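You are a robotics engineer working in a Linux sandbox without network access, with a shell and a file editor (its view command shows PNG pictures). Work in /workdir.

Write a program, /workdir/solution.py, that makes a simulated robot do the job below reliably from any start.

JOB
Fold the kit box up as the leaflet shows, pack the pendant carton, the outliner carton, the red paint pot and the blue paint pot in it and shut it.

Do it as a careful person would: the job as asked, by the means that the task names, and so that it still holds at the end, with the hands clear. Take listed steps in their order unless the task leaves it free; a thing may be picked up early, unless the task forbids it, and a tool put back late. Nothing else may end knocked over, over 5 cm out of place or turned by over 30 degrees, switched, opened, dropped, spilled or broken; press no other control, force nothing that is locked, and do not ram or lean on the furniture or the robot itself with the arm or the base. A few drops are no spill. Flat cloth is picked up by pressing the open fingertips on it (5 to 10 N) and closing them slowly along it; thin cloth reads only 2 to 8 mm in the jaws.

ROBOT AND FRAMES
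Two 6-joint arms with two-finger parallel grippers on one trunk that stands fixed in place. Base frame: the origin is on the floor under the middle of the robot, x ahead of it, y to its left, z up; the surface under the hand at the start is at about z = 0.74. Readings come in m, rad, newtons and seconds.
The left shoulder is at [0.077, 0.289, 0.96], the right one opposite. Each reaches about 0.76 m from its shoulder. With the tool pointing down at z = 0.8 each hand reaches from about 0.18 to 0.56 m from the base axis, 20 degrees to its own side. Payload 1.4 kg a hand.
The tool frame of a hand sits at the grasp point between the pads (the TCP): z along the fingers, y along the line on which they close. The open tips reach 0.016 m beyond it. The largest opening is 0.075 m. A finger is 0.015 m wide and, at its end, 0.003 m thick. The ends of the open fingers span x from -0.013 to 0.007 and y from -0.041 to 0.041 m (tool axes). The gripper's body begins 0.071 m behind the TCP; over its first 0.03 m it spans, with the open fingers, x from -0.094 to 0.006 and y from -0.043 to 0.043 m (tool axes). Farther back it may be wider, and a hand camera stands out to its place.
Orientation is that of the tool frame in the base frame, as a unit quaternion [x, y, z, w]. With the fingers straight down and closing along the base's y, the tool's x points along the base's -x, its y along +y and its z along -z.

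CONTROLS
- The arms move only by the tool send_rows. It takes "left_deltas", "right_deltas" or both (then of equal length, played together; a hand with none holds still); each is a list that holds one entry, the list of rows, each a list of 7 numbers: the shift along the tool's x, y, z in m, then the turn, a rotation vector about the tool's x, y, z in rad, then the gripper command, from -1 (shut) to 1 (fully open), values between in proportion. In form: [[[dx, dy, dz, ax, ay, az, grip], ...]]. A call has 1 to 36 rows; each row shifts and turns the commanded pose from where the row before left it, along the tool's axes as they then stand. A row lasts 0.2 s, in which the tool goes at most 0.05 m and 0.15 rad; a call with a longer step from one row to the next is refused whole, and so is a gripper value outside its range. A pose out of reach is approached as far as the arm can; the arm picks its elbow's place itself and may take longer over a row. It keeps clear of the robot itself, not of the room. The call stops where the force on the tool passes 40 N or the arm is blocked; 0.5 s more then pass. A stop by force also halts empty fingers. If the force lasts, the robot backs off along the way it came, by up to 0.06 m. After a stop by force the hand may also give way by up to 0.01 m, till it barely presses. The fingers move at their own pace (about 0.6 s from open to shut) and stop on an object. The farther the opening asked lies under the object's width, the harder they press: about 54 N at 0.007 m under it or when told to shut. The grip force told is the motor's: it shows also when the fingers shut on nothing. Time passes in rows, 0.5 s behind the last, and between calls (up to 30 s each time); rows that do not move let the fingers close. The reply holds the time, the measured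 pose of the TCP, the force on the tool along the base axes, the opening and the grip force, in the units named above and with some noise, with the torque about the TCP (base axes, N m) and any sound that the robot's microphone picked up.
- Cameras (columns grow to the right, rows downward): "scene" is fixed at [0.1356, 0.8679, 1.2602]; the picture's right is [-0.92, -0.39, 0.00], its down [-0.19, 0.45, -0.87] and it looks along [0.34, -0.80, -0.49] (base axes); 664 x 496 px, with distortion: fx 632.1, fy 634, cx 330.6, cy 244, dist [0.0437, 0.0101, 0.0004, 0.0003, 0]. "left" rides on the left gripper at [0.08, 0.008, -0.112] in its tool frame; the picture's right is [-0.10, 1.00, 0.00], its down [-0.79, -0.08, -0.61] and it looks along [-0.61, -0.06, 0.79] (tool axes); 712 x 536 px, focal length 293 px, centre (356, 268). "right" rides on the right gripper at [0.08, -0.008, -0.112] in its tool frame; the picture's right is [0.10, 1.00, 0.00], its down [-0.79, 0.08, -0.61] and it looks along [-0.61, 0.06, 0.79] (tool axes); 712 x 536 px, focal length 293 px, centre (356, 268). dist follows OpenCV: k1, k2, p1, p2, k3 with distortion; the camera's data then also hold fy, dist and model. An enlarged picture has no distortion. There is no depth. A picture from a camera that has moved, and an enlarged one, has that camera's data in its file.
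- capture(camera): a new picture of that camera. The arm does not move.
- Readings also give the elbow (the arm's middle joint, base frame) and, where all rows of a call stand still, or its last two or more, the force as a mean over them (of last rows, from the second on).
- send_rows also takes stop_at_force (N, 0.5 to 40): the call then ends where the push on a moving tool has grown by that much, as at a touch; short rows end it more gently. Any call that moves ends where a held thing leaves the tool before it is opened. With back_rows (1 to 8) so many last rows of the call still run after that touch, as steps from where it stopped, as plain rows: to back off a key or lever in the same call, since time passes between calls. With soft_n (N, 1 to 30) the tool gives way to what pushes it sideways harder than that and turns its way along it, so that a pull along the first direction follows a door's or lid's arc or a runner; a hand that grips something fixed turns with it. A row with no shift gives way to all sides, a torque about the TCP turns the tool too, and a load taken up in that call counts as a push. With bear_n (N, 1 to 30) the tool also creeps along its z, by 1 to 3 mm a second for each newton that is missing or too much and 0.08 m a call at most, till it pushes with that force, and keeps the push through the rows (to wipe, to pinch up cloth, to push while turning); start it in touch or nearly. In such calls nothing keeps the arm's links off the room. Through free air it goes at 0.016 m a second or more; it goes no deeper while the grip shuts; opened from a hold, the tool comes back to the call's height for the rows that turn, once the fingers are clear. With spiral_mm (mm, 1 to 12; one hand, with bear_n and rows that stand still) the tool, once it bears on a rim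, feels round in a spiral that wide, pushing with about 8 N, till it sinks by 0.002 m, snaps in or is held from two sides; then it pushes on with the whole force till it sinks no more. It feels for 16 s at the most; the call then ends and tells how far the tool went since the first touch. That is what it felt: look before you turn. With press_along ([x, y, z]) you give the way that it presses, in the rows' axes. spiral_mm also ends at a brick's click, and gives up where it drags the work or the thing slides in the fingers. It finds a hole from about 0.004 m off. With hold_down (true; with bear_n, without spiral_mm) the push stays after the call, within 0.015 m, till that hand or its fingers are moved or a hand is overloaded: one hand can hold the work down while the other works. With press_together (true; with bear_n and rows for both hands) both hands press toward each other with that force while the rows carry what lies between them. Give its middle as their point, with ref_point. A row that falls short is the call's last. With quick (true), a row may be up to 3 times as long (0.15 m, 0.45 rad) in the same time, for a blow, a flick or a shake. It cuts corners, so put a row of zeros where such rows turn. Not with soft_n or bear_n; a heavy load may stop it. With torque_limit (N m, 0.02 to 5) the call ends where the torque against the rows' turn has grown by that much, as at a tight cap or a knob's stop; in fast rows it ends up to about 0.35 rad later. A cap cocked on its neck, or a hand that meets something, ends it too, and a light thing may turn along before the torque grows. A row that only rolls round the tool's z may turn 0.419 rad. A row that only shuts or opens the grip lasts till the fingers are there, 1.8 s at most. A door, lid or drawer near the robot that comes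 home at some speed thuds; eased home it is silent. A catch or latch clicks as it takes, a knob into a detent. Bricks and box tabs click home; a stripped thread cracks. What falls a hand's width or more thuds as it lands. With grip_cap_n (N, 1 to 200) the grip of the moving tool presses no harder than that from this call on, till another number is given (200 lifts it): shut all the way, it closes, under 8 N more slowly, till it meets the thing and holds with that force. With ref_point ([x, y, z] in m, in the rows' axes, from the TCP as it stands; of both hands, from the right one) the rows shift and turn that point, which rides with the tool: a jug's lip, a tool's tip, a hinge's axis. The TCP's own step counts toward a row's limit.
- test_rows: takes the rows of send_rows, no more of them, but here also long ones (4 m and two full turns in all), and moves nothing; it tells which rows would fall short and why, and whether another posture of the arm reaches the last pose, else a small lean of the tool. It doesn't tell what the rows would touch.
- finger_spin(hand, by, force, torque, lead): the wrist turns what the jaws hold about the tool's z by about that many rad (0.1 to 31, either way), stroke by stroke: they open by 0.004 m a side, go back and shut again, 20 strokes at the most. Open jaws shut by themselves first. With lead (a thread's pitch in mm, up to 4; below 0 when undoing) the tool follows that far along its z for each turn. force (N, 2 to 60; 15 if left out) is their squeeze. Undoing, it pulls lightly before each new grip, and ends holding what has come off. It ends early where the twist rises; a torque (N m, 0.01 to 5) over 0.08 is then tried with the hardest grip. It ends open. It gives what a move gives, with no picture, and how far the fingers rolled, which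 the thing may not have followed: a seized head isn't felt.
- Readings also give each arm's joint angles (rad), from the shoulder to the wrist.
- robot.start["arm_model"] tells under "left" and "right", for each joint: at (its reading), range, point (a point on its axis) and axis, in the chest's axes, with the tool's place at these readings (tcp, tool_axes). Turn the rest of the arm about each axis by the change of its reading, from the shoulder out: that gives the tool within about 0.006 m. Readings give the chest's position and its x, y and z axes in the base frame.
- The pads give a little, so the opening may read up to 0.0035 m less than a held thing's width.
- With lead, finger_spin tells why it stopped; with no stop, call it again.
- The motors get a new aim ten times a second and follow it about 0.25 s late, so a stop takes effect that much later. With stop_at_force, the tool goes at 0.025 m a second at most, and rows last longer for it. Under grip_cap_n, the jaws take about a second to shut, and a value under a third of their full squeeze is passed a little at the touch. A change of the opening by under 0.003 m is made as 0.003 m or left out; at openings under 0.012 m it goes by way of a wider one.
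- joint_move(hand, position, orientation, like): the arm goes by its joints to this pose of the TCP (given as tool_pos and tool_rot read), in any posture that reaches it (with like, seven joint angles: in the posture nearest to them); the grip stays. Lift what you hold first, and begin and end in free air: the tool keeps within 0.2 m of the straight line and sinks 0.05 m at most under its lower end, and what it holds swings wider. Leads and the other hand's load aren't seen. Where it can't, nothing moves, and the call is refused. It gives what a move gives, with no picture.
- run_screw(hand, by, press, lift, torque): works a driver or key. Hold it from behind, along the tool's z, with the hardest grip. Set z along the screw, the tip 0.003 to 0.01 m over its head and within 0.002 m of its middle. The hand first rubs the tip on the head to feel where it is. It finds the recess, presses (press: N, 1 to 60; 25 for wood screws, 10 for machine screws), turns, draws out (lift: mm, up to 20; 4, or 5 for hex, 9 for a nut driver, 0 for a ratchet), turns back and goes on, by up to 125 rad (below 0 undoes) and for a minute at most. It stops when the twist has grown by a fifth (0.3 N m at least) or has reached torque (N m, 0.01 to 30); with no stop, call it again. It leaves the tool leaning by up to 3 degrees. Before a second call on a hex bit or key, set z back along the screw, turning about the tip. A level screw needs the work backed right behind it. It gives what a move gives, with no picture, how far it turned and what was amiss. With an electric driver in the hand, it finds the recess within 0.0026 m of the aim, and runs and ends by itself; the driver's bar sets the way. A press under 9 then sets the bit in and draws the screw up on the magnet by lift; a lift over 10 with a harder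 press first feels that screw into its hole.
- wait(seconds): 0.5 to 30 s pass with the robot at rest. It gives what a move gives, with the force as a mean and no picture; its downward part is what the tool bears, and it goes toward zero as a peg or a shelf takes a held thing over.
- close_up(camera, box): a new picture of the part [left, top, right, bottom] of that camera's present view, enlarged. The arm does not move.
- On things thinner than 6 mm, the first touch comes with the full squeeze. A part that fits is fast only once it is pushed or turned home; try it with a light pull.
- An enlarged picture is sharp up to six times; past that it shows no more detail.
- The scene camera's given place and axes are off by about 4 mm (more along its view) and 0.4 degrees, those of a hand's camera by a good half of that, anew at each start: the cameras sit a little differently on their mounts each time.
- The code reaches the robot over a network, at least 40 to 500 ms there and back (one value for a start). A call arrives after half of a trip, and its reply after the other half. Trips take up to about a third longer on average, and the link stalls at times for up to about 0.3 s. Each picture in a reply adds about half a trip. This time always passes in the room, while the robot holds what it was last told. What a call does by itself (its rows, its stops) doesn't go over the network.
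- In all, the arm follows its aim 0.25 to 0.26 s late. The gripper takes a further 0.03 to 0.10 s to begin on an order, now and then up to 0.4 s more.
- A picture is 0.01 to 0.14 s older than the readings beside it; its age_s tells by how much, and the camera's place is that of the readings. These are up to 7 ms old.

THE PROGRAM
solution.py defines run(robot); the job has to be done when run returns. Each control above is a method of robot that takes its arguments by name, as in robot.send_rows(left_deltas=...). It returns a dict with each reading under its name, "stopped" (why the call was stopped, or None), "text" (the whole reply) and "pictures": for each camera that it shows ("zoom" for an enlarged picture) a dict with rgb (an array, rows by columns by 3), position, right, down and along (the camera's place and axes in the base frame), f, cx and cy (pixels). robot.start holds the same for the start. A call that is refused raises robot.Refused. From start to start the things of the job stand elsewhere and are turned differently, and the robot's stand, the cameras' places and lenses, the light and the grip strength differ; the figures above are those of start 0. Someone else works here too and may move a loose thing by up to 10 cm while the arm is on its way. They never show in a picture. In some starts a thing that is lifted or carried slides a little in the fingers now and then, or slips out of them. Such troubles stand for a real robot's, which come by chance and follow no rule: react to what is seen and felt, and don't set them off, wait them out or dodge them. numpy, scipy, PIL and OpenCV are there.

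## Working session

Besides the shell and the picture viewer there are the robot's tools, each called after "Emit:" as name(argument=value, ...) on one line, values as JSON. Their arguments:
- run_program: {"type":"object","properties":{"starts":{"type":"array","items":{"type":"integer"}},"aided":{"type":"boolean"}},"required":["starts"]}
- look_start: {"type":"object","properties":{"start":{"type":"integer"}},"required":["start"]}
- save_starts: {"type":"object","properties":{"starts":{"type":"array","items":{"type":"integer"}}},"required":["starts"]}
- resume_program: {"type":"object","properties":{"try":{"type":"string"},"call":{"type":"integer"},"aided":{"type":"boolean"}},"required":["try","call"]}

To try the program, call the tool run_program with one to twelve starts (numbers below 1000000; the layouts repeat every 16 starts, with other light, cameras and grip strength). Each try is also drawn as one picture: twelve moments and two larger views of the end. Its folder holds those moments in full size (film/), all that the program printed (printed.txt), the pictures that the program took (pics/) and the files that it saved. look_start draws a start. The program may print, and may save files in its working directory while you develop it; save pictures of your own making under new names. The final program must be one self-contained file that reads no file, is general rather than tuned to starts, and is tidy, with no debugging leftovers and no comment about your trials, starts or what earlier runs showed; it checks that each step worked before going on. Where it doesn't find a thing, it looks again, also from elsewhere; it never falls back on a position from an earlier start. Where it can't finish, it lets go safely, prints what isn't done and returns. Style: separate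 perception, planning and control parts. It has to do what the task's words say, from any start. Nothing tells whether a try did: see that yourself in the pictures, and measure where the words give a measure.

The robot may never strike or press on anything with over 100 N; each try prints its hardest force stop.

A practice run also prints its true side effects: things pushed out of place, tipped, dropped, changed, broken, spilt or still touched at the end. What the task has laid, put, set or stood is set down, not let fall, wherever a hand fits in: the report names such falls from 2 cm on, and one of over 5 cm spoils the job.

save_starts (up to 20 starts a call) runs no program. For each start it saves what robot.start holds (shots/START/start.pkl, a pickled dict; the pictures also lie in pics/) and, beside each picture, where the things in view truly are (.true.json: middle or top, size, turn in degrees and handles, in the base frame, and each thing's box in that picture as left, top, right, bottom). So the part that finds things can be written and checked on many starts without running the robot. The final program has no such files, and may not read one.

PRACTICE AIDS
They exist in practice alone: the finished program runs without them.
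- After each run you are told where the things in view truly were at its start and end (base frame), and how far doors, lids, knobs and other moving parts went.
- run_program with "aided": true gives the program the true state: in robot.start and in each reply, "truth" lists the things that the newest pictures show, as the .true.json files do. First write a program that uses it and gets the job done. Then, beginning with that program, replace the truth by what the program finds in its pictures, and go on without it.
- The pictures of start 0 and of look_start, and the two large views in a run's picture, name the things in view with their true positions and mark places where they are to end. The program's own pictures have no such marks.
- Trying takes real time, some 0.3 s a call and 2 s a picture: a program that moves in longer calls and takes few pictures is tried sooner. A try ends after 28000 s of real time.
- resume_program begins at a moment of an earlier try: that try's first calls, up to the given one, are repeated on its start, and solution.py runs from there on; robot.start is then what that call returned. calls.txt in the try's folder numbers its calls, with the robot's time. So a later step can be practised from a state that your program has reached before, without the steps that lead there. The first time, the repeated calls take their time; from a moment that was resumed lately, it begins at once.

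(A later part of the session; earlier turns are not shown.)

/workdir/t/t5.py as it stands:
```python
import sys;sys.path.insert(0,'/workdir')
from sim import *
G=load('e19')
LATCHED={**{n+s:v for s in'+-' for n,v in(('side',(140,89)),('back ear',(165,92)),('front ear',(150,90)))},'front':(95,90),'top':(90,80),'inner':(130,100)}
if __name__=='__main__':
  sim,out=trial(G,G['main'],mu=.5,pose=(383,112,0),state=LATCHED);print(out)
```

```bash
cd /workdir && cat dev/e21.py dev/e22.py dev/aid.py dev/e23.py t/c1.py t/c2.py mk.sh
```

```text
ROLLS={42:.6,36:.5,30:.3,25:0}
def state(rig,tag=''):
    B=truth(rig);print(tag,B.origin[:2],B.yaw.round(),SPY.angles());return B
def lever(rig,name,places,inset,press,rolls=ROLLS):
    truth(rig)
    lever,score=plan_lever(rig.arms,rig.room,name,places,inset,press,rolls,rig.parked_spheres())
    print(name,lever.hand,rig.room.box.local(lever.foot),lever.side,lever.lean,lever.most,'%.2f'%score)
    return Levering(rig,lever)
def ratchet(rig,name,places,depth,inset,wanted,verb=False):
    global WATCH,VERB
    WATCH=[name];V=VERB;VERB=V and verb
    for _ in range(3):
        a=truth(rig).angles[name]
        if a>wanted-9: break
        a=lever(rig,name,places,inset,24).fold(lambda a:inset+depth*cosd(a),a,wanted);state(rig,'%.0f'%a)
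    VERB=V
def onehand(rig,name,places,depth,first,inset,last,spare,verb=False):
    global VERB
    ratchet(rig,name,places,depth,first,38);V=VERB;VERB=V and verb
    a=rig.room.box.angles[name];lever(rig,name,places,inset,22).push_over(inset+depth*cosd(a),inset,last,spare);state(rig);VERB=V
def carry(rig,x,y,yaw):
    B=truth(rig);plan=max((plan_carry(rig.arms,rig.room,n,B.moved(x,y,yaw)) for n in('side+','side-') if B.angles[n]>50),key=lambda p:p.score)
    print('carry',plan.hand,'%.2f'%plan.score,B.local(plan.path[1].p));rig.carry(plan);state(rig)
def push(rig,plan,verb=False):
    global VERB
    V=VERB;VERB=V and verb;show(plan,rig.room.box);pu=Pushing(rig,plan);pu.run();VERB=V;state(rig)
def sides(rig):
    for name in('side+','side-'): onehand(rig,name,(-50,-25,0,25,50),53,11,27,135,5,True)
    SPY.mark('sides')
def knee(rig):
    ratchet(rig,'inner',(0,-12,12),49.7,3,40);SPY.mark('knee')
def ears(rig):
    global WATCH
    for name in('back ear+','back ear-','front ear+','front ear-'):
        WATCH=[name,'side'+name[-1]];truth(rig);push(rig,plan_ear(rig.arms,rig.room,name,name[0]=='f'),name=='back ear+')
    SPY.mark('ears')
def front(rig):
    global WATCH
    WATCH=['front','top','inner','front ear+','front ear-','side+','side-'];truth(rig)
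    push(rig,plan_raise(rig.arms,rig.room));SPY.mark('raised')
def latch(rig):
    global WATCH
    WATCH=['front','top','inner','front ear+','front ear-','side+','side-'];B=truth(rig)
    plan=plan_latch(rig.arms,rig.room);show(plan.roll,B);print(plan.score,latch_front(rig,plan));state(rig);SPY.mark('latched')
def wings(rig):
    onehand(rig,'wing+',(215,230,245),45,18,34,156,7,True)
    onehand(rig,'wing-',(215,230,245),45,18,34,156,7);SPY.mark('wings')
    onehand(rig,'flap',(0,-15,15),43,18,30,113,0);SPY.mark('flap')
def lift_lid(rig):
    global WATCH
    WATCH=['back','lid','flap','back ear+','back ear-'];truth(rig);push(rig,plan_lift_lid(rig.arms,rig.room),True);SPY.mark('lifted')
def shut(rig):
    global WATCH
    WATCH=['back','lid','flap','wing+','wing-'];truth(rig)
    plan=plan_shut(rig.arms,rig.room);print('%.2f %.2f'%(plan.over.score,plan.tuck.score));shut_lid(rig,plan);state(rig);SPY.mark('shut')
def main(rig):
    aided_calibration(rig);SPY.mark('cal')
    onehand(rig,'side+',(-50,-25,0,25,50),53,11,27,135,5,True);carry(rig,372,40,0)
    onehand(rig,'side-',(-50,-25,0,25,50),53,11,27,135,5,True);SPY.mark('sides')
    knee(rig);ears(rig);carry(rig,385,110,0);front(rig);latch(rig);carry(rig,380,20,0);wings(rig);lift_lid(rig);shut(rig)
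    print('\n'*40)
import pickle
np.set_printoptions(precision=1,suppress=True,linewidth=200)
NAMES={'right side':'side+','left side':'side-','right front ear':'front ear+','left front ear':'front ear-','right back ear':'back ear+','left back ear':'back ear-','front wall':'front','wall top':'top','inner wall':'inner','back wall':'back','lid':'lid','right lid wing':'wing+','left lid wing':'wing-','lid flap':'flap'}
SHORT=lambda n:''.join(w[0] for w in n.rstrip('+-').split())+n[-1] if n[-1] in '+-' else n
def note(*a): print(*a)
class Spy:
    "counts calls, keeps truth, pictures and the state for resuming"
    def __init__(s,robot,start=None):
        s.r=robot;s.start=start or robot.start;s.Refused=getattr(robot,'Refused',RuntimeError);s.n=0;s.time=0;s.text='';s.things={};s.ang={};s.shots=[];s.marks={};s.rig=None;s.eat(robot.start);s.log=[]
    def eat(s,r):
        s.fresh={}
        for t in r.get('truth',[]):
            s.things[t['name']]=t
            if 'now' in t: s.fresh[NAMES[t['name'][8:]]]=t['now']
        s.ang.update(s.fresh)
    def __getattr__(s,k):
        def f(**kw):
            r=getattr(s.r,k)(**kw);s.n+=1;s.time=r.get('time_s',0) or getattr(s,'time',0)
            if r.get('heard'): print('SOUND',k,r['heard'])
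            if k in('capture','close_up'):
                s.eat(r);pic=dict(list(r['pictures'].values())[0]);pic['rgb']=cv2.imencode('.png',pic['rgb'])[1] if KEEP else None
                s.shots.append(dict(n=s.n,cam=kw['camera'],pic=pic,truth=r.get('truth'),ang=dict(s.ang),q={h:x.q for h,x in s.rig.hands.items()},errors={h:x.errors for h,x in s.rig.arms.items()}))
            return r
        return f
    def box(s):
        t=s.things['kit box'];return Box(turn(Z,t['yaw']),vec(t['centre'][0]*1e3,t['centre'][1]*1e3,740),{**dict.fromkeys(PANELS,0.),**s.ang})
    def angles(s): return ' '.join(f"{SHORT(n)}={a:.0f}" for n,a in sorted(s.fresh.items()) if abs(a)>1.5)
    def mark(s,name):
        g=s.rig;s.marks[name]=dict(n=s.n,ang=dict(s.ang),things=dict(s.things),room=pickle.dumps(plain(g.room)),hands={h:{**{k:v for k,v in vars(x).items() if k not in('link','arm')},'errors':x.arm.errors} for h,x in g.hands.items()})
        print('mark',name,s.n,'t=%.0f'%s.time)
    def save(s): pickle.dump(dict(shots=s.shots,marks=s.marks,log=s.log,start={**s.start,'pictures':{c:{k:v for k,v in p.items() if k!='rgb'} for c,p in s.start['pictures'].items()}}),open('data.pkl','wb'))
KEEP=True
def plain(o):
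    if hasattr(o,'__dataclass_fields__'): return ('@',type(o).__name__,{k:plain(v) for k,v in vars(o).items()})
    if isinstance(o,dict): return {k:plain(v) for k,v in o.items()}
    return o
def unplain(o):
    if isinstance(o,tuple) and len(o)==3 and isinstance(o[0],str) and o[0]=='@': return globals()[o[1]](**{k:unplain(v) for k,v in o[2].items()})
    if isinstance(o,dict): return {k:unplain(v) for k,v in o.items()}
    return o
def begin(robot):
    global SPY
    S=globals().get('STATE');SPY=Spy(robot,S and S['start']);rig=SPY.rig=Rig(SPY)
    if S:
        SPY.n=S['n'];SPY.ang=S['ang'];SPY.things=S['things'];rig.room=unplain(pickle.loads(S['room']))
        for h,d in S['hands'].items(): rig.arms[h].errors=d.pop('errors');vars(rig.hands[h]).update({k:v for k,v in d.items() if k not in('q','opening','squeeze')})
        rig.link.reply=robot.start
    return rig
def run(robot):
    rig=begin(robot)
    try: main(rig)
    except Trouble as e: print('TROUBLE',e)
    finally: SPY.save()
def truth(rig,cam='scene'):
    SPY.capture(camera=cam);rig.room.box=SPY.box();return rig.room.box
def zoom(P,half=130):
    cam=SPY.start['pictures']['scene'];d=np.array(P)/1e3-cam['position'];z=d@np.array(cam['along'])
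    u=cam['f']*(d@np.array(cam['right']))/z+cam['cx'];v=cam['f']*(d@np.array(cam['down']))/z+cam['cy'];r=half/1e3*cam['f']/z
    u=np.clip(u,r,664-r);v=np.clip(v,r*.75,496-r*.75)
    SPY.close_up(camera='scene',box=[float(x) for x in(u-r,v-r*.747,u+r,v+r*.747)])
VERB=True
def watch(lv,roll):
    if not VERB: return
    h=lv.hand;SPY.capture(camera=h.name);B=SPY.box()
    print(f' r{roll:.0f} w{h.opening:.1f} f{h.squeeze:.1f}',(h.where(lv.lever.tip(h.opening))-lv.foot)@B.R,' '.join('%.0f'%SPY.fresh.get(w,-99) for w in WATCH))
def aided_calibration(rig,hands=HANDS):
    B=rig.room.box=SPY.box()
    for h in rig.hands.values(): rig.park(h)
    for name in hands:
        hand=rig.hands[name];a=hand.arm;sg=1 if name=='left' else -1;c=B.at(0,30,0);obs=[]
        for x,y,z,yaw,lx,ly in[(20,100,110,0,0,10),(100,0,70,40,-15,20),(0,-30,70,70,0,20),(0,0,60,-20,10,0),(50,160,90,30,-10,10)]:
            rig.travel(hand,c+vec(x,sg*y,z),tool_turn(-sg*yaw,lx,sg*ly));pic=SPY.capture(camera=name)['pictures'][name]
            R=camera_axes(pic)@a.lens_turn.T;q=a.joints(np.array(pic['position'])*1e3-R@a.lens,R);pc,C=a.camera_pose(q)
            Rc,tc,info=OLD['fit_flat'](pic,C.T@B.R,C.T@(B.origin-pc))
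            if info['n']<80: continue
            C=B.R@Rc.T;obs.append((q,B.origin-C@tc,C))
            def res(e):
                out=[e/a.ERROR_SPREAD]
                for q,p,C in obs:
                    p1,C1=a.camera_pose(q,e);out+=[p1+C1[:,2]*180-p-C[:,2]*180,log_rot(C1@C.T)/.005]
                return np.concatenate(out)
            for _ in range(2):
                r=res(a.errors);J=np.array([(res(a.errors+e*1e-5)-r)/1e-5 for e in np.eye(12)]).T
                a.errors=a.errors-np.linalg.lstsq(J,r,rcond=None)[0]
        if obs: print(name,len(obs),np.degrees(a.errors[:6]),a.errors[6:9],'rms %.1f'%np.std(res(a.errors)[12:]))
        rig.park(hand)

def show(plan,B):
    f=lambda R:'x%s z%s'%(np.round(B.R.T@R[:,0],1),np.round(B.R.T@R[:,2],1))
    print('plan',plan.hand,'%.2f'%plan.score,f(plan.path[-1].R),'hold',B.local(plan.holder.p),f(plan.holder.R))
def watch_push(pu,goal):
    if not VERB: return
    h=pu.hand;B=pu.rig.room.box;zoom(h.where()-10*Z,110)
    print(' ',B.local(goal.p).round().astype(int),'e',(B.local(h.where())-B.local(goal.p)).round().astype(int),'F',(h.pushing()@B.R).round().astype(int),'sl',(pu.slid()@B.R)[:2].round().astype(int),B.local(SPY.box().origin)[:2].round().astype(int),' '.join(f"{SHORT(n)}={SPY.fresh[n]:.0f}" for n in WATCH if n in SPY.fresh))
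def main(rig):
    aided_calibration(rig);B=rig.room.box;rng=np.random.default_rng(1);SPY.tags={}
    def shot(h,tag): SPY.capture(camera=h.name);SPY.shots[-1]['tag']=tag;SPY.shots[-1]['reply']={k:v for k,v in rig.link.reply.items() if k.startswith(h.name)}
    for name in HANDS:
        h=rig.hands[name];sg=1 if name=='left' else -1;rig.park(rig.other(h));S=rig.other(h).spheres();n=0
        while n<24:
            p=B.at(rng.uniform(-110,130),rng.uniform(-130,220) if sg>0 else rng.uniform(-170,90),rng.choice([25,40,70,120]));R=tool_turn(rng.uniform(-150,150),*rng.uniform(-32,32,2))
            if ease(h.arm,rig.room,p[None],R[None],TIP,40,others=S,working=False)[0]<.8: continue
            c,C=h.arm.camera_pose(h.arm.true_joints(p-R@TIP,R));P=(np.c_[OLD['OUT'][0],0*OLD['OUT'][0][:,0]]@B.R.T+B.origin-c)@C
            uv=P[:,:2]/P[:,2:]*293+(356,268);ok=(P[:,2]>30)&(uv[:,0]>0)&(uv[:,0]<712)&(uv[:,1]>0)&((uv[:,1]<300)|(abs(uv[:,0]-356)>200)&(uv[:,1]<536))
            if ok.sum()<90: continue
            n+=1;h.move(Goal(h.where()+max(0,830-h.where()[2])*Z));rig.travel(h,p+max(0,810-p[2])*Z,R,TIP,rng.choice([0,40,75]));h.move(Goal(p));shot(h,'free')
        for x,y,yaw,lx,ly in[(65,50,-90,0,10),(-60,20,-80,0,10),(0,0,0,0,0),(40,-20,-40,-15,20),(-20,30,-130,10,10)]:
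            p=B.at(x,sg*y-30*(sg<0),3);R=tool_turn(sg*yaw,lx,sg*ly)
            if ease(h.arm,rig.room,p[None],R[None],TIP,0,-24*Z,others=S)[0]<.2: continue
            h.move(Goal(h.where()+max(0,800-h.where()[2])*Z));rig.travel(h,p+45*Z,R,lowest_tip(R));shot(h,'hover');h.move(Goal(p+9*Z));shot(h,'near')
            foot=h.touch_down(p,2);shot(h,'2')
            for f in(9,16,24): h.move(Goal(foot,force=-f*Z));shot(h,str(f))
            h.lift_off()
from s1 import *
OLD={};exec(open('/workdir/dev/kin.py').read()+open('/workdir/dev/model.py').read(),OLD)
def one(run):
    D=pickle.load(open('/workdir/runs/%s/data.pkl'%run,'rb'));out=[]
    for s in D['shots']:
        t={x['name']:x for x in s['truth']}
        if 'kit box' in t: kb=t['kit box']
        h=s['cam'];a=Arm(h,D['start'])
        B=box(kb['centre'][0]*1e3,kb['centre'][1]*1e3,kb['yaw'],{});pic=dict(s['pic']);pic['rgb']=cv2.imdecode(pic['rgb'],1);a.errors=D['shots'][-1]['errors'][h]
        R=camera_axes(pic)@a.lens_turn.T;q=a.joints(np.array(pic['position'])*1e3-R@a.lens,R);pc,C=a.camera_pose(q)
        Rc,tc,info=OLD['fit_flat'](pic,C.T@B.R,C.T@(B.origin-pc))
        if info['n']<40 or not info['rms']<.6: continue
        k=info['w']>.4;Xb=(info['X'])[k]
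        l=min(D['log'],key=lambda l:np.abs(l[2]-q).max() if l[0]==h else 9)
        out.append(dict(n=s['n'],h=h,q=q,tag=s.get('tag','cal'),Rc=Rc,tc=tc,X=Xb,uv=info['uv'][k],nrm=info['nrm'][k],H=info['H'],cmd=l[1],heading=l[3],force=l[4],aim=l[5],pose=(*B.origin[:2],B.yaw),reply=s.get('reply')))
    return run,(D['start'],out)
if __name__=='__main__':
    R=dict(Pool(2).map(one,['043_start2','043_start18','043_start25']));pickle.dump(R,open('/tmp/cal.pkl','wb'));print([len(v[1]) for v in R.values()])
from s1 import *
from scipy.optimize import least_squares
np.set_printoptions(precision=2,suppress=True,linewidth=200)
R=pickle.load(open('/tmp/cal.pkl','rb'))
def grav(a,q):
    ax,pt,p,Rt=a.chain(q);ms=[(1.2,(pt[:,1]+pt[:,2])/2,2),(1.0,(pt[:,2]+pt[:,3])/2,3),(.45,pt[:,3],3),(.4,pt[:,4],4),(.9,p+apply(Rt,vec(-44,0,-100)),6)]
    T=np.zeros_like(q)
    for m,c,k in ms: T[:,:k]+=(ax[:,:k]*np.cross(c[:,None]-pt[:,:k],vec(0,0,-9.81*m))).sum(-1)/1e3
    return T
def fit(run,model,use=lambda o:o['tag'] in('free','cal','hover','near'),verb=True):
    st,O=R[run];O=[o for o in O if use(o)];As={h:Arm(h,st) for h in HANDS};S={}
    for h in HANDS:
        L=[o for o in O if o['h']==h];q=np.array([o['q'] for o in L]);F=np.array([o['force'] for o in L])
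        S[h]=dict(L=L,q=q,g=grav(As[h],q),c=-As[h].torques(q,F,TIP)/1e3,hd=np.array([o['heading'] for o in L]),Rc=np.array([o['Rc'] for o in L]),tc=np.array([o['tc'] for o in L]),W=np.array([np.linalg.cholesky(np.linalg.inv(np.linalg.inv(o['H'])*.5**2*4+np.diag([1e-6]*3+[.1]*3))).T for o in L]))
    spread=np.r_[np.radians([3]*6),[2]*3,[.005]*3,model['spread']];n=len(spread);x0=O[0]['pose']
    def res(x,full=False):
        B=box(x0[0]+x[0],x0[1]+x[1],x0[2]+x[2],{});out=[x[:3]/.5];E={}
        for i,h in enumerate(HANDS):
            e=x[3+i*n:3+i*n+n]*spread;a=As[h];s=S[h];p,Rt=a.pose(s['q']+e[:6]+model['f'](e[12:],s));C=Rt@exp_rot(e[9:12])@a.lens_turn;pc=p+apply(Rt,a.lens+e[6:9])
            Rc=transposed(C)@B.R;tc=apply(transposed(C),B.origin-pc);dR=Rc@transposed(s['Rc']);d=np.c_[log_rot(dR),tc-apply(dR,s['tc'])]
            out+=[e/spread,apply(s['W'],d).ravel()];tipc=(exp_rot(e[9:12])@a.lens_turn).T@(TIP-a.lens-e[6:9]);E[h]=(e,apply(B.R@transposed(s['Rc']),tipc-s['tc'])+B.origin-(p+apply(Rt,TIP)),np.degrees(d[:,:3]))
        return E if full else np.concatenate(out)
    r=least_squares(res,np.zeros(3+2*n),loss='soft_l1');E=res(r.x,True)
    if verb:
        print(run,'cost %.0f'%r.cost,r.x[:3])
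        for h in HANDS: e,t,rr=E[h];print('  ',h[0],np.degrees(e[:6]),e[6:9],np.degrees(e[12:]),'tip',t.std(0),'rot',rr.std(0))
    return S,E
M={'offs':dict(spread=[],f=lambda e,s:0),
 'flex':dict(spread=[.01]*4,f=lambda e,s:(s['g']+s['c'])*np.r_[0,e,0]),
 'lash':dict(spread=[.02]*5,f=lambda e,s:np.tanh((s['g']+s['c'])/.05)*np.r_[0,e]),
 'head':dict(spread=[.02]*6,f=lambda e,s:s['hd']*e),
 'gain':dict(spread=[.03]*6,f=lambda e,s:(s['q']-s['q'].mean(0))*e),
 'sin':dict(spread=[.02]*12,f=lambda e,s:np.sin(s['q'])*e[:6]+np.cos(s['q'])*e[6:]),}
if __name__=='__main__':
    for k,m in M.items():
        print(k)
        for run in R: fit(run,m)
#!/bin/bash
# mk.sh eN [run mark] : build a dev solution.py; with run+mark, embed that state for resume_program
cat src/[a-f]_*.py > solution.py
python3 - $2 $3 >> solution.py <<'P'
import sys,pickle,base64,glob
print('OLD={};exec(%r,OLD)'%(open('/workdir/dev/kin.py').read()+open('/workdir/dev/model.py').read()))
if len(sys.argv)>1:
    d=glob.glob(f'/workdir/runs/{sys.argv[1]}*')[0];D=pickle.load(open(d+'/data.pkl','rb'));S={**D['marks'][sys.argv[2]],'start':D['start']}
    print("STATE=__import__('pickle').loads(__import__('base64').b64decode(%r))"%base64.b64encode(pickle.dumps(S)))
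    print('resume',d.split('/')[-1],'call',S['n'],file=sys.stderr)
P
cat dev/aid.py >> solution.py; for e in ${1//,/ }; do cat dev/$e.py >> solution.py; done
```

```bash
cd /workdir && cat dev/model.py t/s1.py && cat sim.py && cat t/t9.py t/t8.py
```

```text
import numpy as np, cv2
THICK=3.0
def mirror(poly): return [(-x,y) for x,y in poly[::-1]]
def sym(half): return half+mirror(half)
def make_panels():
    P={'base':(None,(0,0),(1,0),sym([(76.5,-81.5),(76.5,81.5)])),
       'front':('base',(0,-81.5),(-1,0),sym([(77.5,-134.5),(77.5,-81.5)])),
       'top':('front',(0,-134.5),(-1,0),sym([(73.5,-141.3),(73.5,-134.5)])),
       'inner':('top',(0,-141.3),(-1,0),sym([(24,-191),(25.5,-194),(58,-194),(59.5,-191),(70.5,-191),(73.5,-141.3)])),
       'back':('base',(0,81.5),(1,0),sym([(76.5,81.5),(76.5,134.5)])),
       'lid':('back',(0,134.5),(1,0),sym([(72.3,134.5),(72.3,288)])),
       'flap':('lid',(0,288),(1,0),sym([(67,288),(56,331)]))}
    ear=[(79.7,78.2),(127.7,78.2),(127.7,119),(118,137),(79.7,137)]
    for s,k in((1,'+'),(-1,'-')):
        m=(lambda p:p) if s>0 else mirror
        P['side'+k]=('base',(76.5*s,0),(0,-s),m([(76.5,-78.2),(129.5,-78.2),(129.5,78.2),(76.5,78.2)]))
        P['bear'+k]=('side'+k,(0,78.2),(1,0),m(ear))
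        P['fear'+k]=('side'+k,(0,-78.2),(-1,0),m([(x,-y) for x,y in ear[::-1]]))
        P['wing'+k]=('lid',(72*s,0),(0,-s),m([(72,138.5),(81,140),(90,146),(99,156),(108,170),(117,189),(117,262),(72,279)]))
    return P
PANELS=make_panels()
def frames(ang):
    "flat coordinates (mm, z from the card's mid-plane) -> box frame (mm, z from the table)"
    T={}
    for n,(par,piv,ax,poly) in PANELS.items():
        if par is None: T[n]=(np.eye(3),np.array([0,0,THICK/2]));continue
        R=rodr(np.array([*ax,0.]),np.radians(ang.get(n,0)));p=np.array([*piv,0.]);Rp,tp=T[par]
        T[n]=(Rp@R,Rp@(p-R@p)+tp)
    return T
def inside(poly,x,y):
    poly=np.asarray(poly,float);a=poly;b=np.roll(poly,-1,0)
    x=x[:,None];y=y[:,None]
    with np.errstate(divide='ignore',invalid='ignore'):
        c=((a[:,1]>y)!=(b[:,1]>y))&(x<(b[:,0]-a[:,0])*(y-a[:,1])/(b[:,1]-a[:,1])+a[:,0])
    return c.sum(1)%2==1
def outline_samples(step=4.):
    P=[];N=[];W=[]
    for n,(_,_,_,poly) in PANELS.items():
        a=np.array(poly,float);b=np.roll(a,-1,0)
        for p,q in zip(a,b):
            L=np.linalg.norm(q-p);k=int(L/step)
            if k<1: continue
            t=(q-p)/L
            for u in (np.arange(k)+.5)/k: P.append(p+(q-p)*u);N.append([t[1],-t[0]]);W.append(n)
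    P=np.array(P);N=np.array(N);W=np.array(W);keep=np.ones(len(P),bool)
    for d in(1.5,4,7):
        Q=P+d*N
        for n,v in PANELS.items(): keep&=~inside(v[3],Q[:,0],Q[:,1])
    return P[keep],N[keep],W[keep]
OUT=outline_samples()
def cardness(rgb):
    f=cv2.GaussianBlur(rgb.astype(np.float32),(0,0),0.8)
    r,g,b=f[...,0],f[...,1],f[...,2]
    return (r-b)/(r+b+12),f.mean(-1)
def sample(im,uv):
    return cv2.remap(im,uv[...,0].astype(np.float32),uv[...,1].astype(np.float32),cv2.INTER_LINEAR,borderValue=np.nan)
def fit_flat(pic,Rc,tc,verbose=False):
    "Rc,tc: box mm -> camera"
    c,lum=cardness(pic['rgb']);f=pic['f'];cc=np.array([pic['cx'],pic['cy']])
    P,N,_=OUT;R0,t0=Rc,tc;x=np.zeros(6)
    def pr(X): return X[:,:2]/X[:,2:]*f+cc
    for rad in(40,30,20,14,10,6,4,3,3):
        eye=-Rc.T@tc;z=np.where(((eye[:2]-P)*N).sum(1)>0,0.3,3.)
        X=np.c_[P,z]@Rc.T+tc;ok=X[:,2]>30;X=X[ok]
        T=np.c_[-N[:,1],N[:,0],0*z][ok]@Rc.T;uv=pr(X);t=pr(X+T)-uv;t/=np.linalg.norm(t,axis=1)[:,None]
        n=np.c_[-t[:,1],t[:,0]];n*=np.sign(((pr(X+np.c_[N,0*z][ok]@Rc.T)-uv)*n).sum(1))[:,None]
        s=np.arange(-rad-3,rad+3.1,0.5);U=uv[:,None]+s[None,:,None]*n[:,None]
        C=sample(c,U);Lm=sample(lum,U)
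        G=np.nan_to_num(C[:,:-6]-C[:,6:],nan=-1)
        good=(C[:,:-6]>0.08)&(np.nan_to_num(Lm[:,6:])>0.5*np.nanmedian(lum[c>0.15]))
        G=np.where(good,G,0);ss=s[3:-3]
        j=np.argmax(G*np.exp(-0.5*(ss/rad)**2),1);i=np.arange(len(j));g=G[i,j]
        jj=np.clip(j[:,None]+np.arange(-3,4),0,len(ss)-1);ww=np.maximum(G[i[:,None],jj]-0.5*g[:,None],0)+1e-9
        d=(ss[jj]*ww).sum(1)/ww.sum(1);m=g>0.1
        X=X[m];n=n[m];d=d[m]
        a=np.c_[n*f/X[:,2:],-(n*X[:,:2]).sum(1)*f/X[:,2]**2]
        J=np.c_[np.cross(X,a),a];w=np.ones(len(d));dx=np.zeros(6)
        pw=np.array([1/.05]*3+[1/10.]*3)**2*(max(rad/3,1))**2*3
        for _ in range(6):
            w=1/(1+((d-J@dx)/(rad/5))**2)
            H=J.T@(J*w[:,None])+np.diag(pw);dx=np.linalg.solve(H,J.T@(w*d)-pw*x)
        x+=dx;dR=Rot.from_rotvec(dx[:3]).as_matrix();Rc=dR@Rc;tc=dR@tc+dx[3:]
    r=d-J@dx
    return Rc,tc,dict(n=int((np.abs(r)<1).sum()),tot=len(r),rms=np.sqrt((w*r*r).sum()/w.sum()),H=H,X=(X-(tc-dx[3:]))@Rc,uv=pr(X)+n*d[:,None],nrm=n,w=w)
def draw(pic,Rc,tc,ang={}):
    im=pic['rgb'].copy()
    for n,(R,t) in frames(ang).items():
        X=(np.c_[PANELS[n][3],np.full(len(PANELS[n][3]),1.5)]@R.T+t)@Rc.T+tc
        for a,b in zip(X,np.roll(X,-1,0)):
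            if min(a[2],b[2])>20:
                u,v=[tuple(((p[:2]/p[2]*pic['f']+[pic['cx'],pic['cy']])*16).astype(int).tolist()) for p in(a,b)]
                cv2.line(im,u,v,(0,255,0),1,cv2.LINE_AA,4)
    return im
import sys;sys.path.insert(0,'/workdir')
from sim import *
from multiprocessing import Pool
G=load();globals().update({k:v for k,v in G.items() if k[0]!='_' and k not in('load','run')})
st=pickle.load(open('/workdir/shots/9/start.pkl','rb'));A={h:Arm(h,st) for h in HANDS}
def box(x,y,yaw,ang): return Box(turn(Z,yaw),vec(x,y,740)).folded(ang)
def f(c):
    name,x,y,yaw=c
    return plan_ear(A,Room(box(x,y,yaw,{'side+':78,'side-':78,'inner':46})),name).score
def desc(R):
    z=-R[:,2];L=exp_rot(np.cross(Z,z)/max(np.linalg.norm(np.cross(Z,z)),1e-9)*np.arccos(np.clip(z[2],-1,1)));Y0=L.T@R@DOWN.T
    return '(%.0f %.0f,%.0f)'%(np.degrees(np.arctan2(Y0[1,0],Y0[0,0])),*np.degrees(np.arcsin(z[:2])))
if __name__=='__main__':
  for x in (360,400):
    for name in('front ear-','front ear+','back ear-','back ear+'):
        t=time.time();B=box(x,37,0,{'side+':78,'side-':78,'inner':46});p=plan_ear(A,Room(B),name)
        print(x,name,p.hand,'%.2f'%p.score,'%.1fs'%(time.time()-t),*[desc(g.R) for g in p.path],'hold',B.local(p.holder.p),desc(p.holder.R))
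def why(arm,room,path,ignore=(),others=None):
    out=[]
    for g in path:
        q=arm.true_joints(g.p-g.R@g.tip,g.R);mg=np.nan_to_num(np.minimum(q-arm.limits[0],arm.limits[1]-q),nan=-9)
        if mg.min()<.1: out.append('far' if mg.min()<-8 else 'q%d:%.2f'%(mg.argmin()+1,mg.min()));continue
        m,r=arm.spheres(q,g.grip or 0);m=m[FINGER_ENDS:];r=r[FINGER_ENDS:]
        c={'table':m[:,2]-740,'side':SIDE_LIMIT-abs(m[:,1]),'beam':np.maximum(m[:,0]-BEAM_FRONT,m[:,2]-BEAM_TOP)+10}
        if room.box is not None: c|={n:room.box.distance(m,[k for k in PANELS if k!=n]) for n in PANELS if n not in ignore}
        if others is not None: c['other']=sphere_distance(m,others)
        k=min(c,key=lambda k:(c[k]-r).min());v=(c[k]-r).min();out.append('.' if v>10 else '%s#%d:%.0f'%(k,(c[k]-r).argmin()+FINGER_ENDS,v))
    return ' '.join(out)
def spy_paths():
    orig=G['plan_push']
    def pp(arms,room,paths,costs,places,ignore,*a):
        for h in HANDS:
            for p in paths[1::2]+paths[2::5]: print(h[0],desc(p[0].R),why(arms[h],room,p,ignore)[:200])
        return orig(arms,room,paths,costs,places,ignore,*a)
    G['plan_push']=pp
"own rough physics model of blank + two soft arms, same API as the robot"
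import sys,pickle,glob,os,time,numpy as np,mujoco,cv2
def load(*extra):
    G={'__name__':'sol'};src=''.join(open(f).read() for f in sorted(glob.glob('/workdir/src/[a-f]_*.py')))+open('/workdir/dev/aid.py').read()+''.join(open(f'/workdir/dev/{e}.py').read() for e in extra)
    exec(compile(src,'/tmp/all.py','exec'),G);open('/tmp/all.py','w').write(src);G['KEEP']=False;G['SIM']=True
    G['Arm'].misreading=lambda s,q,e:e[:6]+0*q
    return G
LIM={'side':135,'inner':155,'top':155,'front':160,'back':160,'lid':160}
f3=lambda v:' '.join('%.6f'%x for x in np.ravel(v))
class Sim:
    Refused=RuntimeError
    def __init__(s,G,pose=(367,32,4),state={},mu=.35,muf=.7,mut=.35,seed=0,err=0.,lock=(),load=0.):
        s.G=G;s.start=pickle.load(open('/workdir/shots/9/start.pkl','rb'));P=G['PANELS'];s.names=[n for n in P if n!='base'];rng=np.random.default_rng(seed);s.lock=list(lock);s.latched=False
        meshes=[];s.polys={}
        def mesh(n,pts): meshes.append(f'<mesh name="{n}" vertex="{f3(np.array(pts)/1e3)}"/>');return n
        def panel(n):
            p=P[n];o=np.array(p.outline,float);pv=np.array(p.pivot,float)
            if n=='inner': o=o[o[:,1]>-192]
            rel=pv-(np.array(P[p.parent].pivot) if p.parent else 0);area=cv2.contourArea(o.astype(np.float32))*1e-6
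            g=f'<geom type="mesh" mesh="{mesh(n,[(*(v-pv),z) for v in o for z in(-1.5,1.5)])}" mass="{area*.5}" friction="{mu}" contype="1" conaffinity="7"/>'+''.join(panel(c) for c in P if P[c].parent==n)
            if not p.parent: return f'<body name="base" pos="{pose[0]/1e3} {pose[1]/1e3} .7415" euler="0 0 {np.radians(pose[2])}"><joint type="free" armature="1e-4"/>{g}</body>'
            return f'<body name="{n}" pos="{f3(rel/1e3)} 0"><joint name="{n}" axis="{f3(p.axis)} 0" range="-.3 {np.radians(LIM.get(n.rstrip("+-"),160))}" armature="1e-4" damping=".004" solreflimit=".004 1" solimplimit=".99 .999 .001"/>{g}</body>'
        box=panel('base');arms='';act='';eq=''
        for sd in(1,-1):
            cs=lambda h,b,t:[(x,sd*y,15.5-h) for x in(6,b) for y in(0,t)]
            mesh(f'f{sd}a',cs(0,-7,3)+cs(25,-28,6));mesh(f'f{sd}b',cs(25,-28,6)+cs(48,-52,14));mesh(f'f{sd}c',cs(48,-52,14)+cs(72,-88,23))
        for h in('left','right'):
            m=np.array([1,-1 if h=='left' else 1,1.]);t='';n=0
            for j,(pos,ax) in enumerate(zip([(60,-300,960),(20,0,0),(0,0,264),(-60,0,245),(0,0,74),(0,0,0)],[2,1,1,1,0,1])):
                kp=G['STIFFNESS'][j]/1e3;a=f3(np.eye(3)[ax]*m*m[1]);I='<inertial pos="0 0 0" mass=".2" diaginertia="1e-4 1e-4 1e-4"/>'
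                give=f'<joint axis="{a}" stiffness="83" damping="1" armature=".002"/>' if j in(3,4) else ''
                t+=f'<body pos="{f3(np.array(pos)*m/1e3)}" gravcomp="1">{I}<joint name="{h}{j}" axis="{a}" armature="{kp*1e-3}" damping="{kp*.08}" frictionloss="{kp*G["DEAD_BAND"][j]*rng.uniform(.8,1.2)}" solimpfriction=".99 .999 .001" solreffriction=".004 1"/>{give}'
                act+=f'<position joint="{h}{j}" kp="{kp}"/>'
            Rz=G['Arm'].ZERO_TURN;pt=(Rz@G['Arm'].TOOL)*m;Rz=Rz*np.outer(m,m);C=f'contype="2" conaffinity="{4|(16 if h=="left" else 8)}" priority="1" friction="{muf}" mass=".02"'.replace('contype="2"',f'contype="{2|(8 if h=="left" else 16)}"')
            t+=f'<body name="{h}" pos="{f3(pt/1e3)}" xyaxes="{f3(Rz[:,0])} {f3(Rz[:,1])}" gravcomp="1"><geom type="box" pos="-.044 0 -.086" size=".05 .043 .015" {C}/><geom type="cylinder" pos="-.044 0 -.14" size=".029 .05" {C}/><geom type="capsule" fromto="0 0 -.12 .08 0 -.118" size=".008" {C}/><geom type="sphere" pos=".086 0 -.114" size=".022" {C}/>'
            for sd in(1,-1): t+=f'<body gravcomp="1"><joint name="{h}f{sd}" type="slide" axis="0 {sd} 0" range="0 .0375" armature=".5" damping="60"/>'+''.join(f'<geom type="mesh" mesh="f{sd}{k}" {C}/>' for k in'abc')+'</body>'
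            arms+=t+'</body>'*7;eq+=f'<joint joint1="{h}f1" joint2="{h}f-1" solref=".004 1" solimp=".99 .999 .001"/>';act+=f'<position joint="{h}f1" kp="30000" forcerange="-108 108"/>'
        eq+='<connect name="latch" body1="inner" body2="base" anchor="0 -.0497 0" active="false" solref=".02 1"/>'
        s.m=M=mujoco.MjModel.from_xml_string(f'''<mujoco><compiler angle="radian"/><option timestep=".001" integrator="implicitfast" cone="elliptic" impratio="10"><flag multiccd="enable"/></option>
<default><geom solref=".004 1" solimp=".98 .995 .001"/></default><asset>{"".join(meshes)}</asset><worldbody><geom type="plane" size="2 2 1" pos="0 0 .74" contype="4" conaffinity="0" friction="{mut}" priority="1"/>{box}{arms}</worldbody><equality>{eq}</equality><actuator>{act}</actuator></mujoco>''')
        s.d=D=mujoco.MjData(M);J=lambda n:M.joint(n).id;s.j=np.array([J(n) for n in s.names]);s.qa=M.jnt_qposadr[s.j];s.da=M.jnt_dofadr[s.j]
        M.eq_data[-1,3:6]=(0,-.0747,.0033);M.dof_solimp[s.da,:2]=.99,.999;M.dof_solref[s.da,0]=.004
        s.L=np.array([{'side':156,'back ear':48,'front ear':48,'front':155,'top':147,'inner':147,'back':153,'lid':145,'flap':134,'wing':140}[n.rstrip('+-')] for n in s.names])/156*rng.uniform(1-err*.1,1+err*.1,len(s.names))
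        s.mx=np.array([float(state.get(n,(0,0))[0]) for n in s.names]);D.qpos[s.qa]=np.radians([state.get(n,(0,0))[1] for n in s.names])
        s.h={}
        for i,h in enumerate(('left','right')):
            a=G['Arm'](h,s.start);qa=M.jnt_qposadr[[J(f'{h}{j}') for j in range(6)]];off=rng.normal(0,1,6)*err*np.array([.004,.003,.003,.005,.005,.005])
            s.h[h]=dict(a=a,qa=qa,c=slice(7*i,7*i+6),g=7*i+6,fa=M.jnt_qposadr[[J(f'{h}f1'),J(f'{h}f-1')]],off=off,cmd=a.start_joints.copy(),grip=.075,cap=54)
            D.qpos[qa]=D.ctrl[7*i:7*i+6]=a.start_joints+off;D.qpos[s.h[h]['fa']]=D.ctrl[7*i+6]=.0375
        if state.get('inner',(0,0))[1]>=100 and state['top'][1]>=80: s.latched=True;D.eq_active[-1]=1
        M.body_mass[M.body('base').id]+=load
        s.ang=np.zeros(len(s.names));s.step(.3);s.start={**s.start,**s.reply(),'truth':s.truth()};s.film=[]
    def place(s,rig,h,q,w=0):
        "teleport"
        H=s.h[h];s.d.qpos[H['qa']]=s.d.ctrl[H['c']]=q+H['off'];H['cmd']=q.copy();s.d.qpos[H['fa']]=s.d.ctrl[H['g']]=w/2e3;H['grip']=w/1e3;x=rig.hands[h];x.aim=x.command=q.copy();x.grip=w;rig.link.reply=s.reply()
    def step(s,T,goal={}):
        M,D=s.m,s.d;n=int(round(T/.01));a={h:D.ctrl[s.h[h]['c']].copy() for h in goal}
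        for k in range(n):
            th=s.ang=np.degrees(D.qpos[s.qa]);mx=s.mx=np.maximum(s.mx,th);My=s.L*np.interp(mx,[14,40],[.19,.14]);top=np.maximum(mx,14);rest=np.maximum(.52*top-7,0)
            M.jnt_stiffness[s.j]=.89*My/np.radians(top-rest);M.qpos_spring[s.qa]=np.radians(rest);M.dof_frictionloss[s.da]=.11*My*np.interp(mx,[14,30],[.4,1])
            for h,H in s.h.items():
                if h in goal: D.ctrl[H['c']]=a[h]+(goal[h]+H['off']-a[h])*(k+1)/n
                D.ctrl[H['g']]+=np.clip(H['grip']/2-D.ctrl[H['g']],-6e-4,6e-4);M.actuator_forcerange[H['g']]=-2*H['cap'],108
            mujoco.mj_step(M,D,10)
            if not s.latched and s.gap()<LATCH: s.latched=True;D.eq_active[-1]=1
    def gap(s):
        b,i=s.d.body('base'),s.d.body('inner');return np.linalg.norm(b.xmat.reshape(3,3).T@(i.xpos+i.xmat.reshape(3,3)@(0,-.0497,0)-b.xpos)-(0,-.0747,.0033))*1e3
    def reply(s):
        r=dict(stopped=None,text='',time_s=s.d.time)
        for h,H in s.h.items():
            r[h+'_joint angles']=list(np.insert(s.d.qpos[H['qa']]-H['off'],2,0));r[h+'_opening']=s.d.qpos[H['fa']].sum();r[h+'_gripper_force']=max(-s.d.actuator_force[H['g']]/2,0)
        return r
    def send_rows(s,grip_cap_n=None,**kw):
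        rows={h:kw[h+'_deltas'][0] for h in s.h if h+'_deltas' in kw};was=s.latched
        for k in range(len(list(rows.values())[0])):
            goal={}
            for h in rows:
                H=s.h[h];r=np.array(rows[h][k]);p,R=H['a'].pose(H['cmd']);H['cmd']=goal[h]=H['a'].joints(p+R@r[:3]*1e3,R@s.G['exp_rot'](r[3:6]));H['grip']=(r[6]+1)*.0375
                if grip_cap_n: H['cap']=min(grip_cap_n,54)
            s.step(.2,goal)
        s.step(.4);return {**s.reply(),'heard':'click' if s.latched>was else ''}
    def wait(s,seconds):
        s.step(min(seconds,.5));full=(.6*s.ang+7*.876)/(.52+.48*.1236);s.mx=np.where((full>s.mx)&(s.ang>14),s.mx+(full-s.mx)*(1-np.exp(-(seconds+2)/6)),s.mx);return s.reply()
    def truth(s):
        b=s.d.body('base');R=b.xmat.reshape(3,3);inv={v:k for k,v in s.G['NAMES'].items()}
        return [dict(name='kit box',centre=list(b.xpos),yaw=np.degrees(np.arctan2(R[1,0],R[0,0])))]+[dict(name='kit box '+inv[n],now=a) for n,a in zip(s.names,s.ang)]
    def capture(s,camera,**k): return {**s.reply(),'truth':s.truth(),'pictures':{camera:dict(rgb=None)}}
    def close_up(s,**k):
        s.film.append(s.d.qpos.copy());return s.capture('zoom')
    def draw(s,frames,view=(70,25),at=(0,-60,40),scale=1.5,cols=4,size=(320,240)):
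        M,D=s.m,mujoco.MjData(s.m);ims=[];az,el=np.radians(view);d=np.array([np.cos(az)*np.cos(el),np.sin(az)*np.cos(el),np.sin(el)]);r=np.array([-np.sin(az),np.cos(az),0]);u=np.cross(d,r)
        from scipy.spatial import ConvexHull
        for q in frames:
            D.qpos[:]=q;mujoco.mj_kinematics(M,D);b=D.body('base');Rb=b.xmat.reshape(3,3);im=np.full((size[1],size[0],3),235,np.uint8);zb=np.full(im.shape[:2],-1e9);yy,xx=np.mgrid[:size[1],:size[0]]
            for g in range(M.ngeom):
                if M.geom_type[g]==7: k=M.geom_dataid[g];V=M.mesh_vert[M.mesh_vertadr[k]:][:M.mesh_vertnum[k]]
                elif M.geom_type[g]==6: V=np.array([(x,y,z) for x in(-1,1) for y in(-1,1) for z in(-1,1)])*M.geom_size[g]
                else: continue
                V=((V@D.geom_xmat[g].reshape(3,3).T+D.geom_xpos[g]-b.xpos)@Rb*1e3-at)@np.array([r,-u,d]).T*scale+(size[0]/2,size[1]/2,0);H=ConvexHull(V);card=M.geom_contype[g]==1
                for t,e in zip(H.simplices,H.equations):
                    if e[2]<.02: continue
                    mk=cv2.fillConvexPoly(np.zeros(im.shape[:2],np.uint8),np.int32(V[t,:2]*8),1,8,3)>0;z=-(e[0]*xx+e[1]*yy+e[3])/e[2];mk&=np.minimum(z,V[t,2].max())>zb;zb[mk]=np.minimum(z,V[t,2].max())[mk]
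                    im[mk]=np.array((90+g*37%60,160+g*53%50,230) if card else(150,150,150))*(.55+.45*abs(e[:3]@(.4,-.6,.7)))
            ims.append(im)
        ims+=[ims[0]*0]*(-len(ims)%cols);cv2.imwrite('/tmp/m.png',np.vstack([np.hstack(ims[i:i+cols]) for i in range(0,len(ims),cols)]))
LATCH=2.5
def trial(G,fn,quiet=False,**kw):
    sim=Sim(G,**kw);rig=G['begin'](sim);G['VERB']=not quiet;rig.room.box=G['SPY'].box()
    for h in rig.hands.values(): sim.place(rig,h.name,rig.parking(h))
    try: out=fn(rig)
    except G['Trouble'] as e: out='TROUBLE %s'%e
    return sim,out
TRAY={**{n+s:(135,a) for s in'+-' for n,a in(('side',67),('back ear',68),('front ear',68))}}
def contacts(sim,only=('left','right')):
    M,D=sim.m,sim.d;b=D.body('base');Rb=b.xmat.reshape(3,3);out={}
    for i,c in enumerate(D.contact):
        f=np.zeros(6);mujoco.mj_contactForce(M,D,i,f);F=c.frame.reshape(3,3).T@f[:3];g=list(c.geom)
        nm=[M.body(M.geom_bodyid[k]).name or ('f%d'%(M.geom_bodyid[k]%2)) for k in g]
        if only and not any(n[:2] in('f0','f1') or n in only for n in nm) or 'world' in nm and not any(n[:2] in('f0','f1') for n in nm): continue
        if nm[1][:2] in('f0','f1') or nm[1] in only: F=-F;nm=nm[::-1]
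        e=out.setdefault('>'.join(nm),[0,0,0]);w=np.linalg.norm(F);e[0]=e[0]+F@Rb;e[1]=e[1]+w*((c.pos-b.xpos)@Rb*1e3);e[2]+=w
    return ' '.join(f'{k} F{np.round(v[0],1)}@{np.round(v[1]/v[2]).astype(int)}' for k,v in out.items() if v[2]>.2)
import sys;sys.path.insert(0,'/workdir')
from sim import *
G=load('e21')
def main(rig):
    exec('sides(rig);carry(rig,372,40,0);knee(rig);ears(rig);carry(rig,385,110,0);front(rig);latch(rig)',G,dict(rig=rig))
sim,out=trial(G,main,mu=.5,pose=(352,36,2),quiet=True);print(out)
import sys;sys.path.insert(0,'/workdir')
from t5 import LATCHED
from sim import *
G=load('e19','e20')
wp=G['watch_push']
def w2(pu,goal):
    wp(pu,goal);print('      ',contacts(G['SPY'].r),'w%.0f'%pu.hand.opening)
G['watch_push']=w2
def main(rig):
    G['shut'](rig)
sim,out=trial(G,main,mu=.5,pose=(365,10,0),load=.1,state=LATCHED|{'wing+':(175,97),'wing-':(175,97),'flap':(128,70),'back':(85,40)});print(out)
sim.draw(sim.film[6:],view=(180,8),at=(0,0,90),scale=1.,cols=5,size=(300,230))
```

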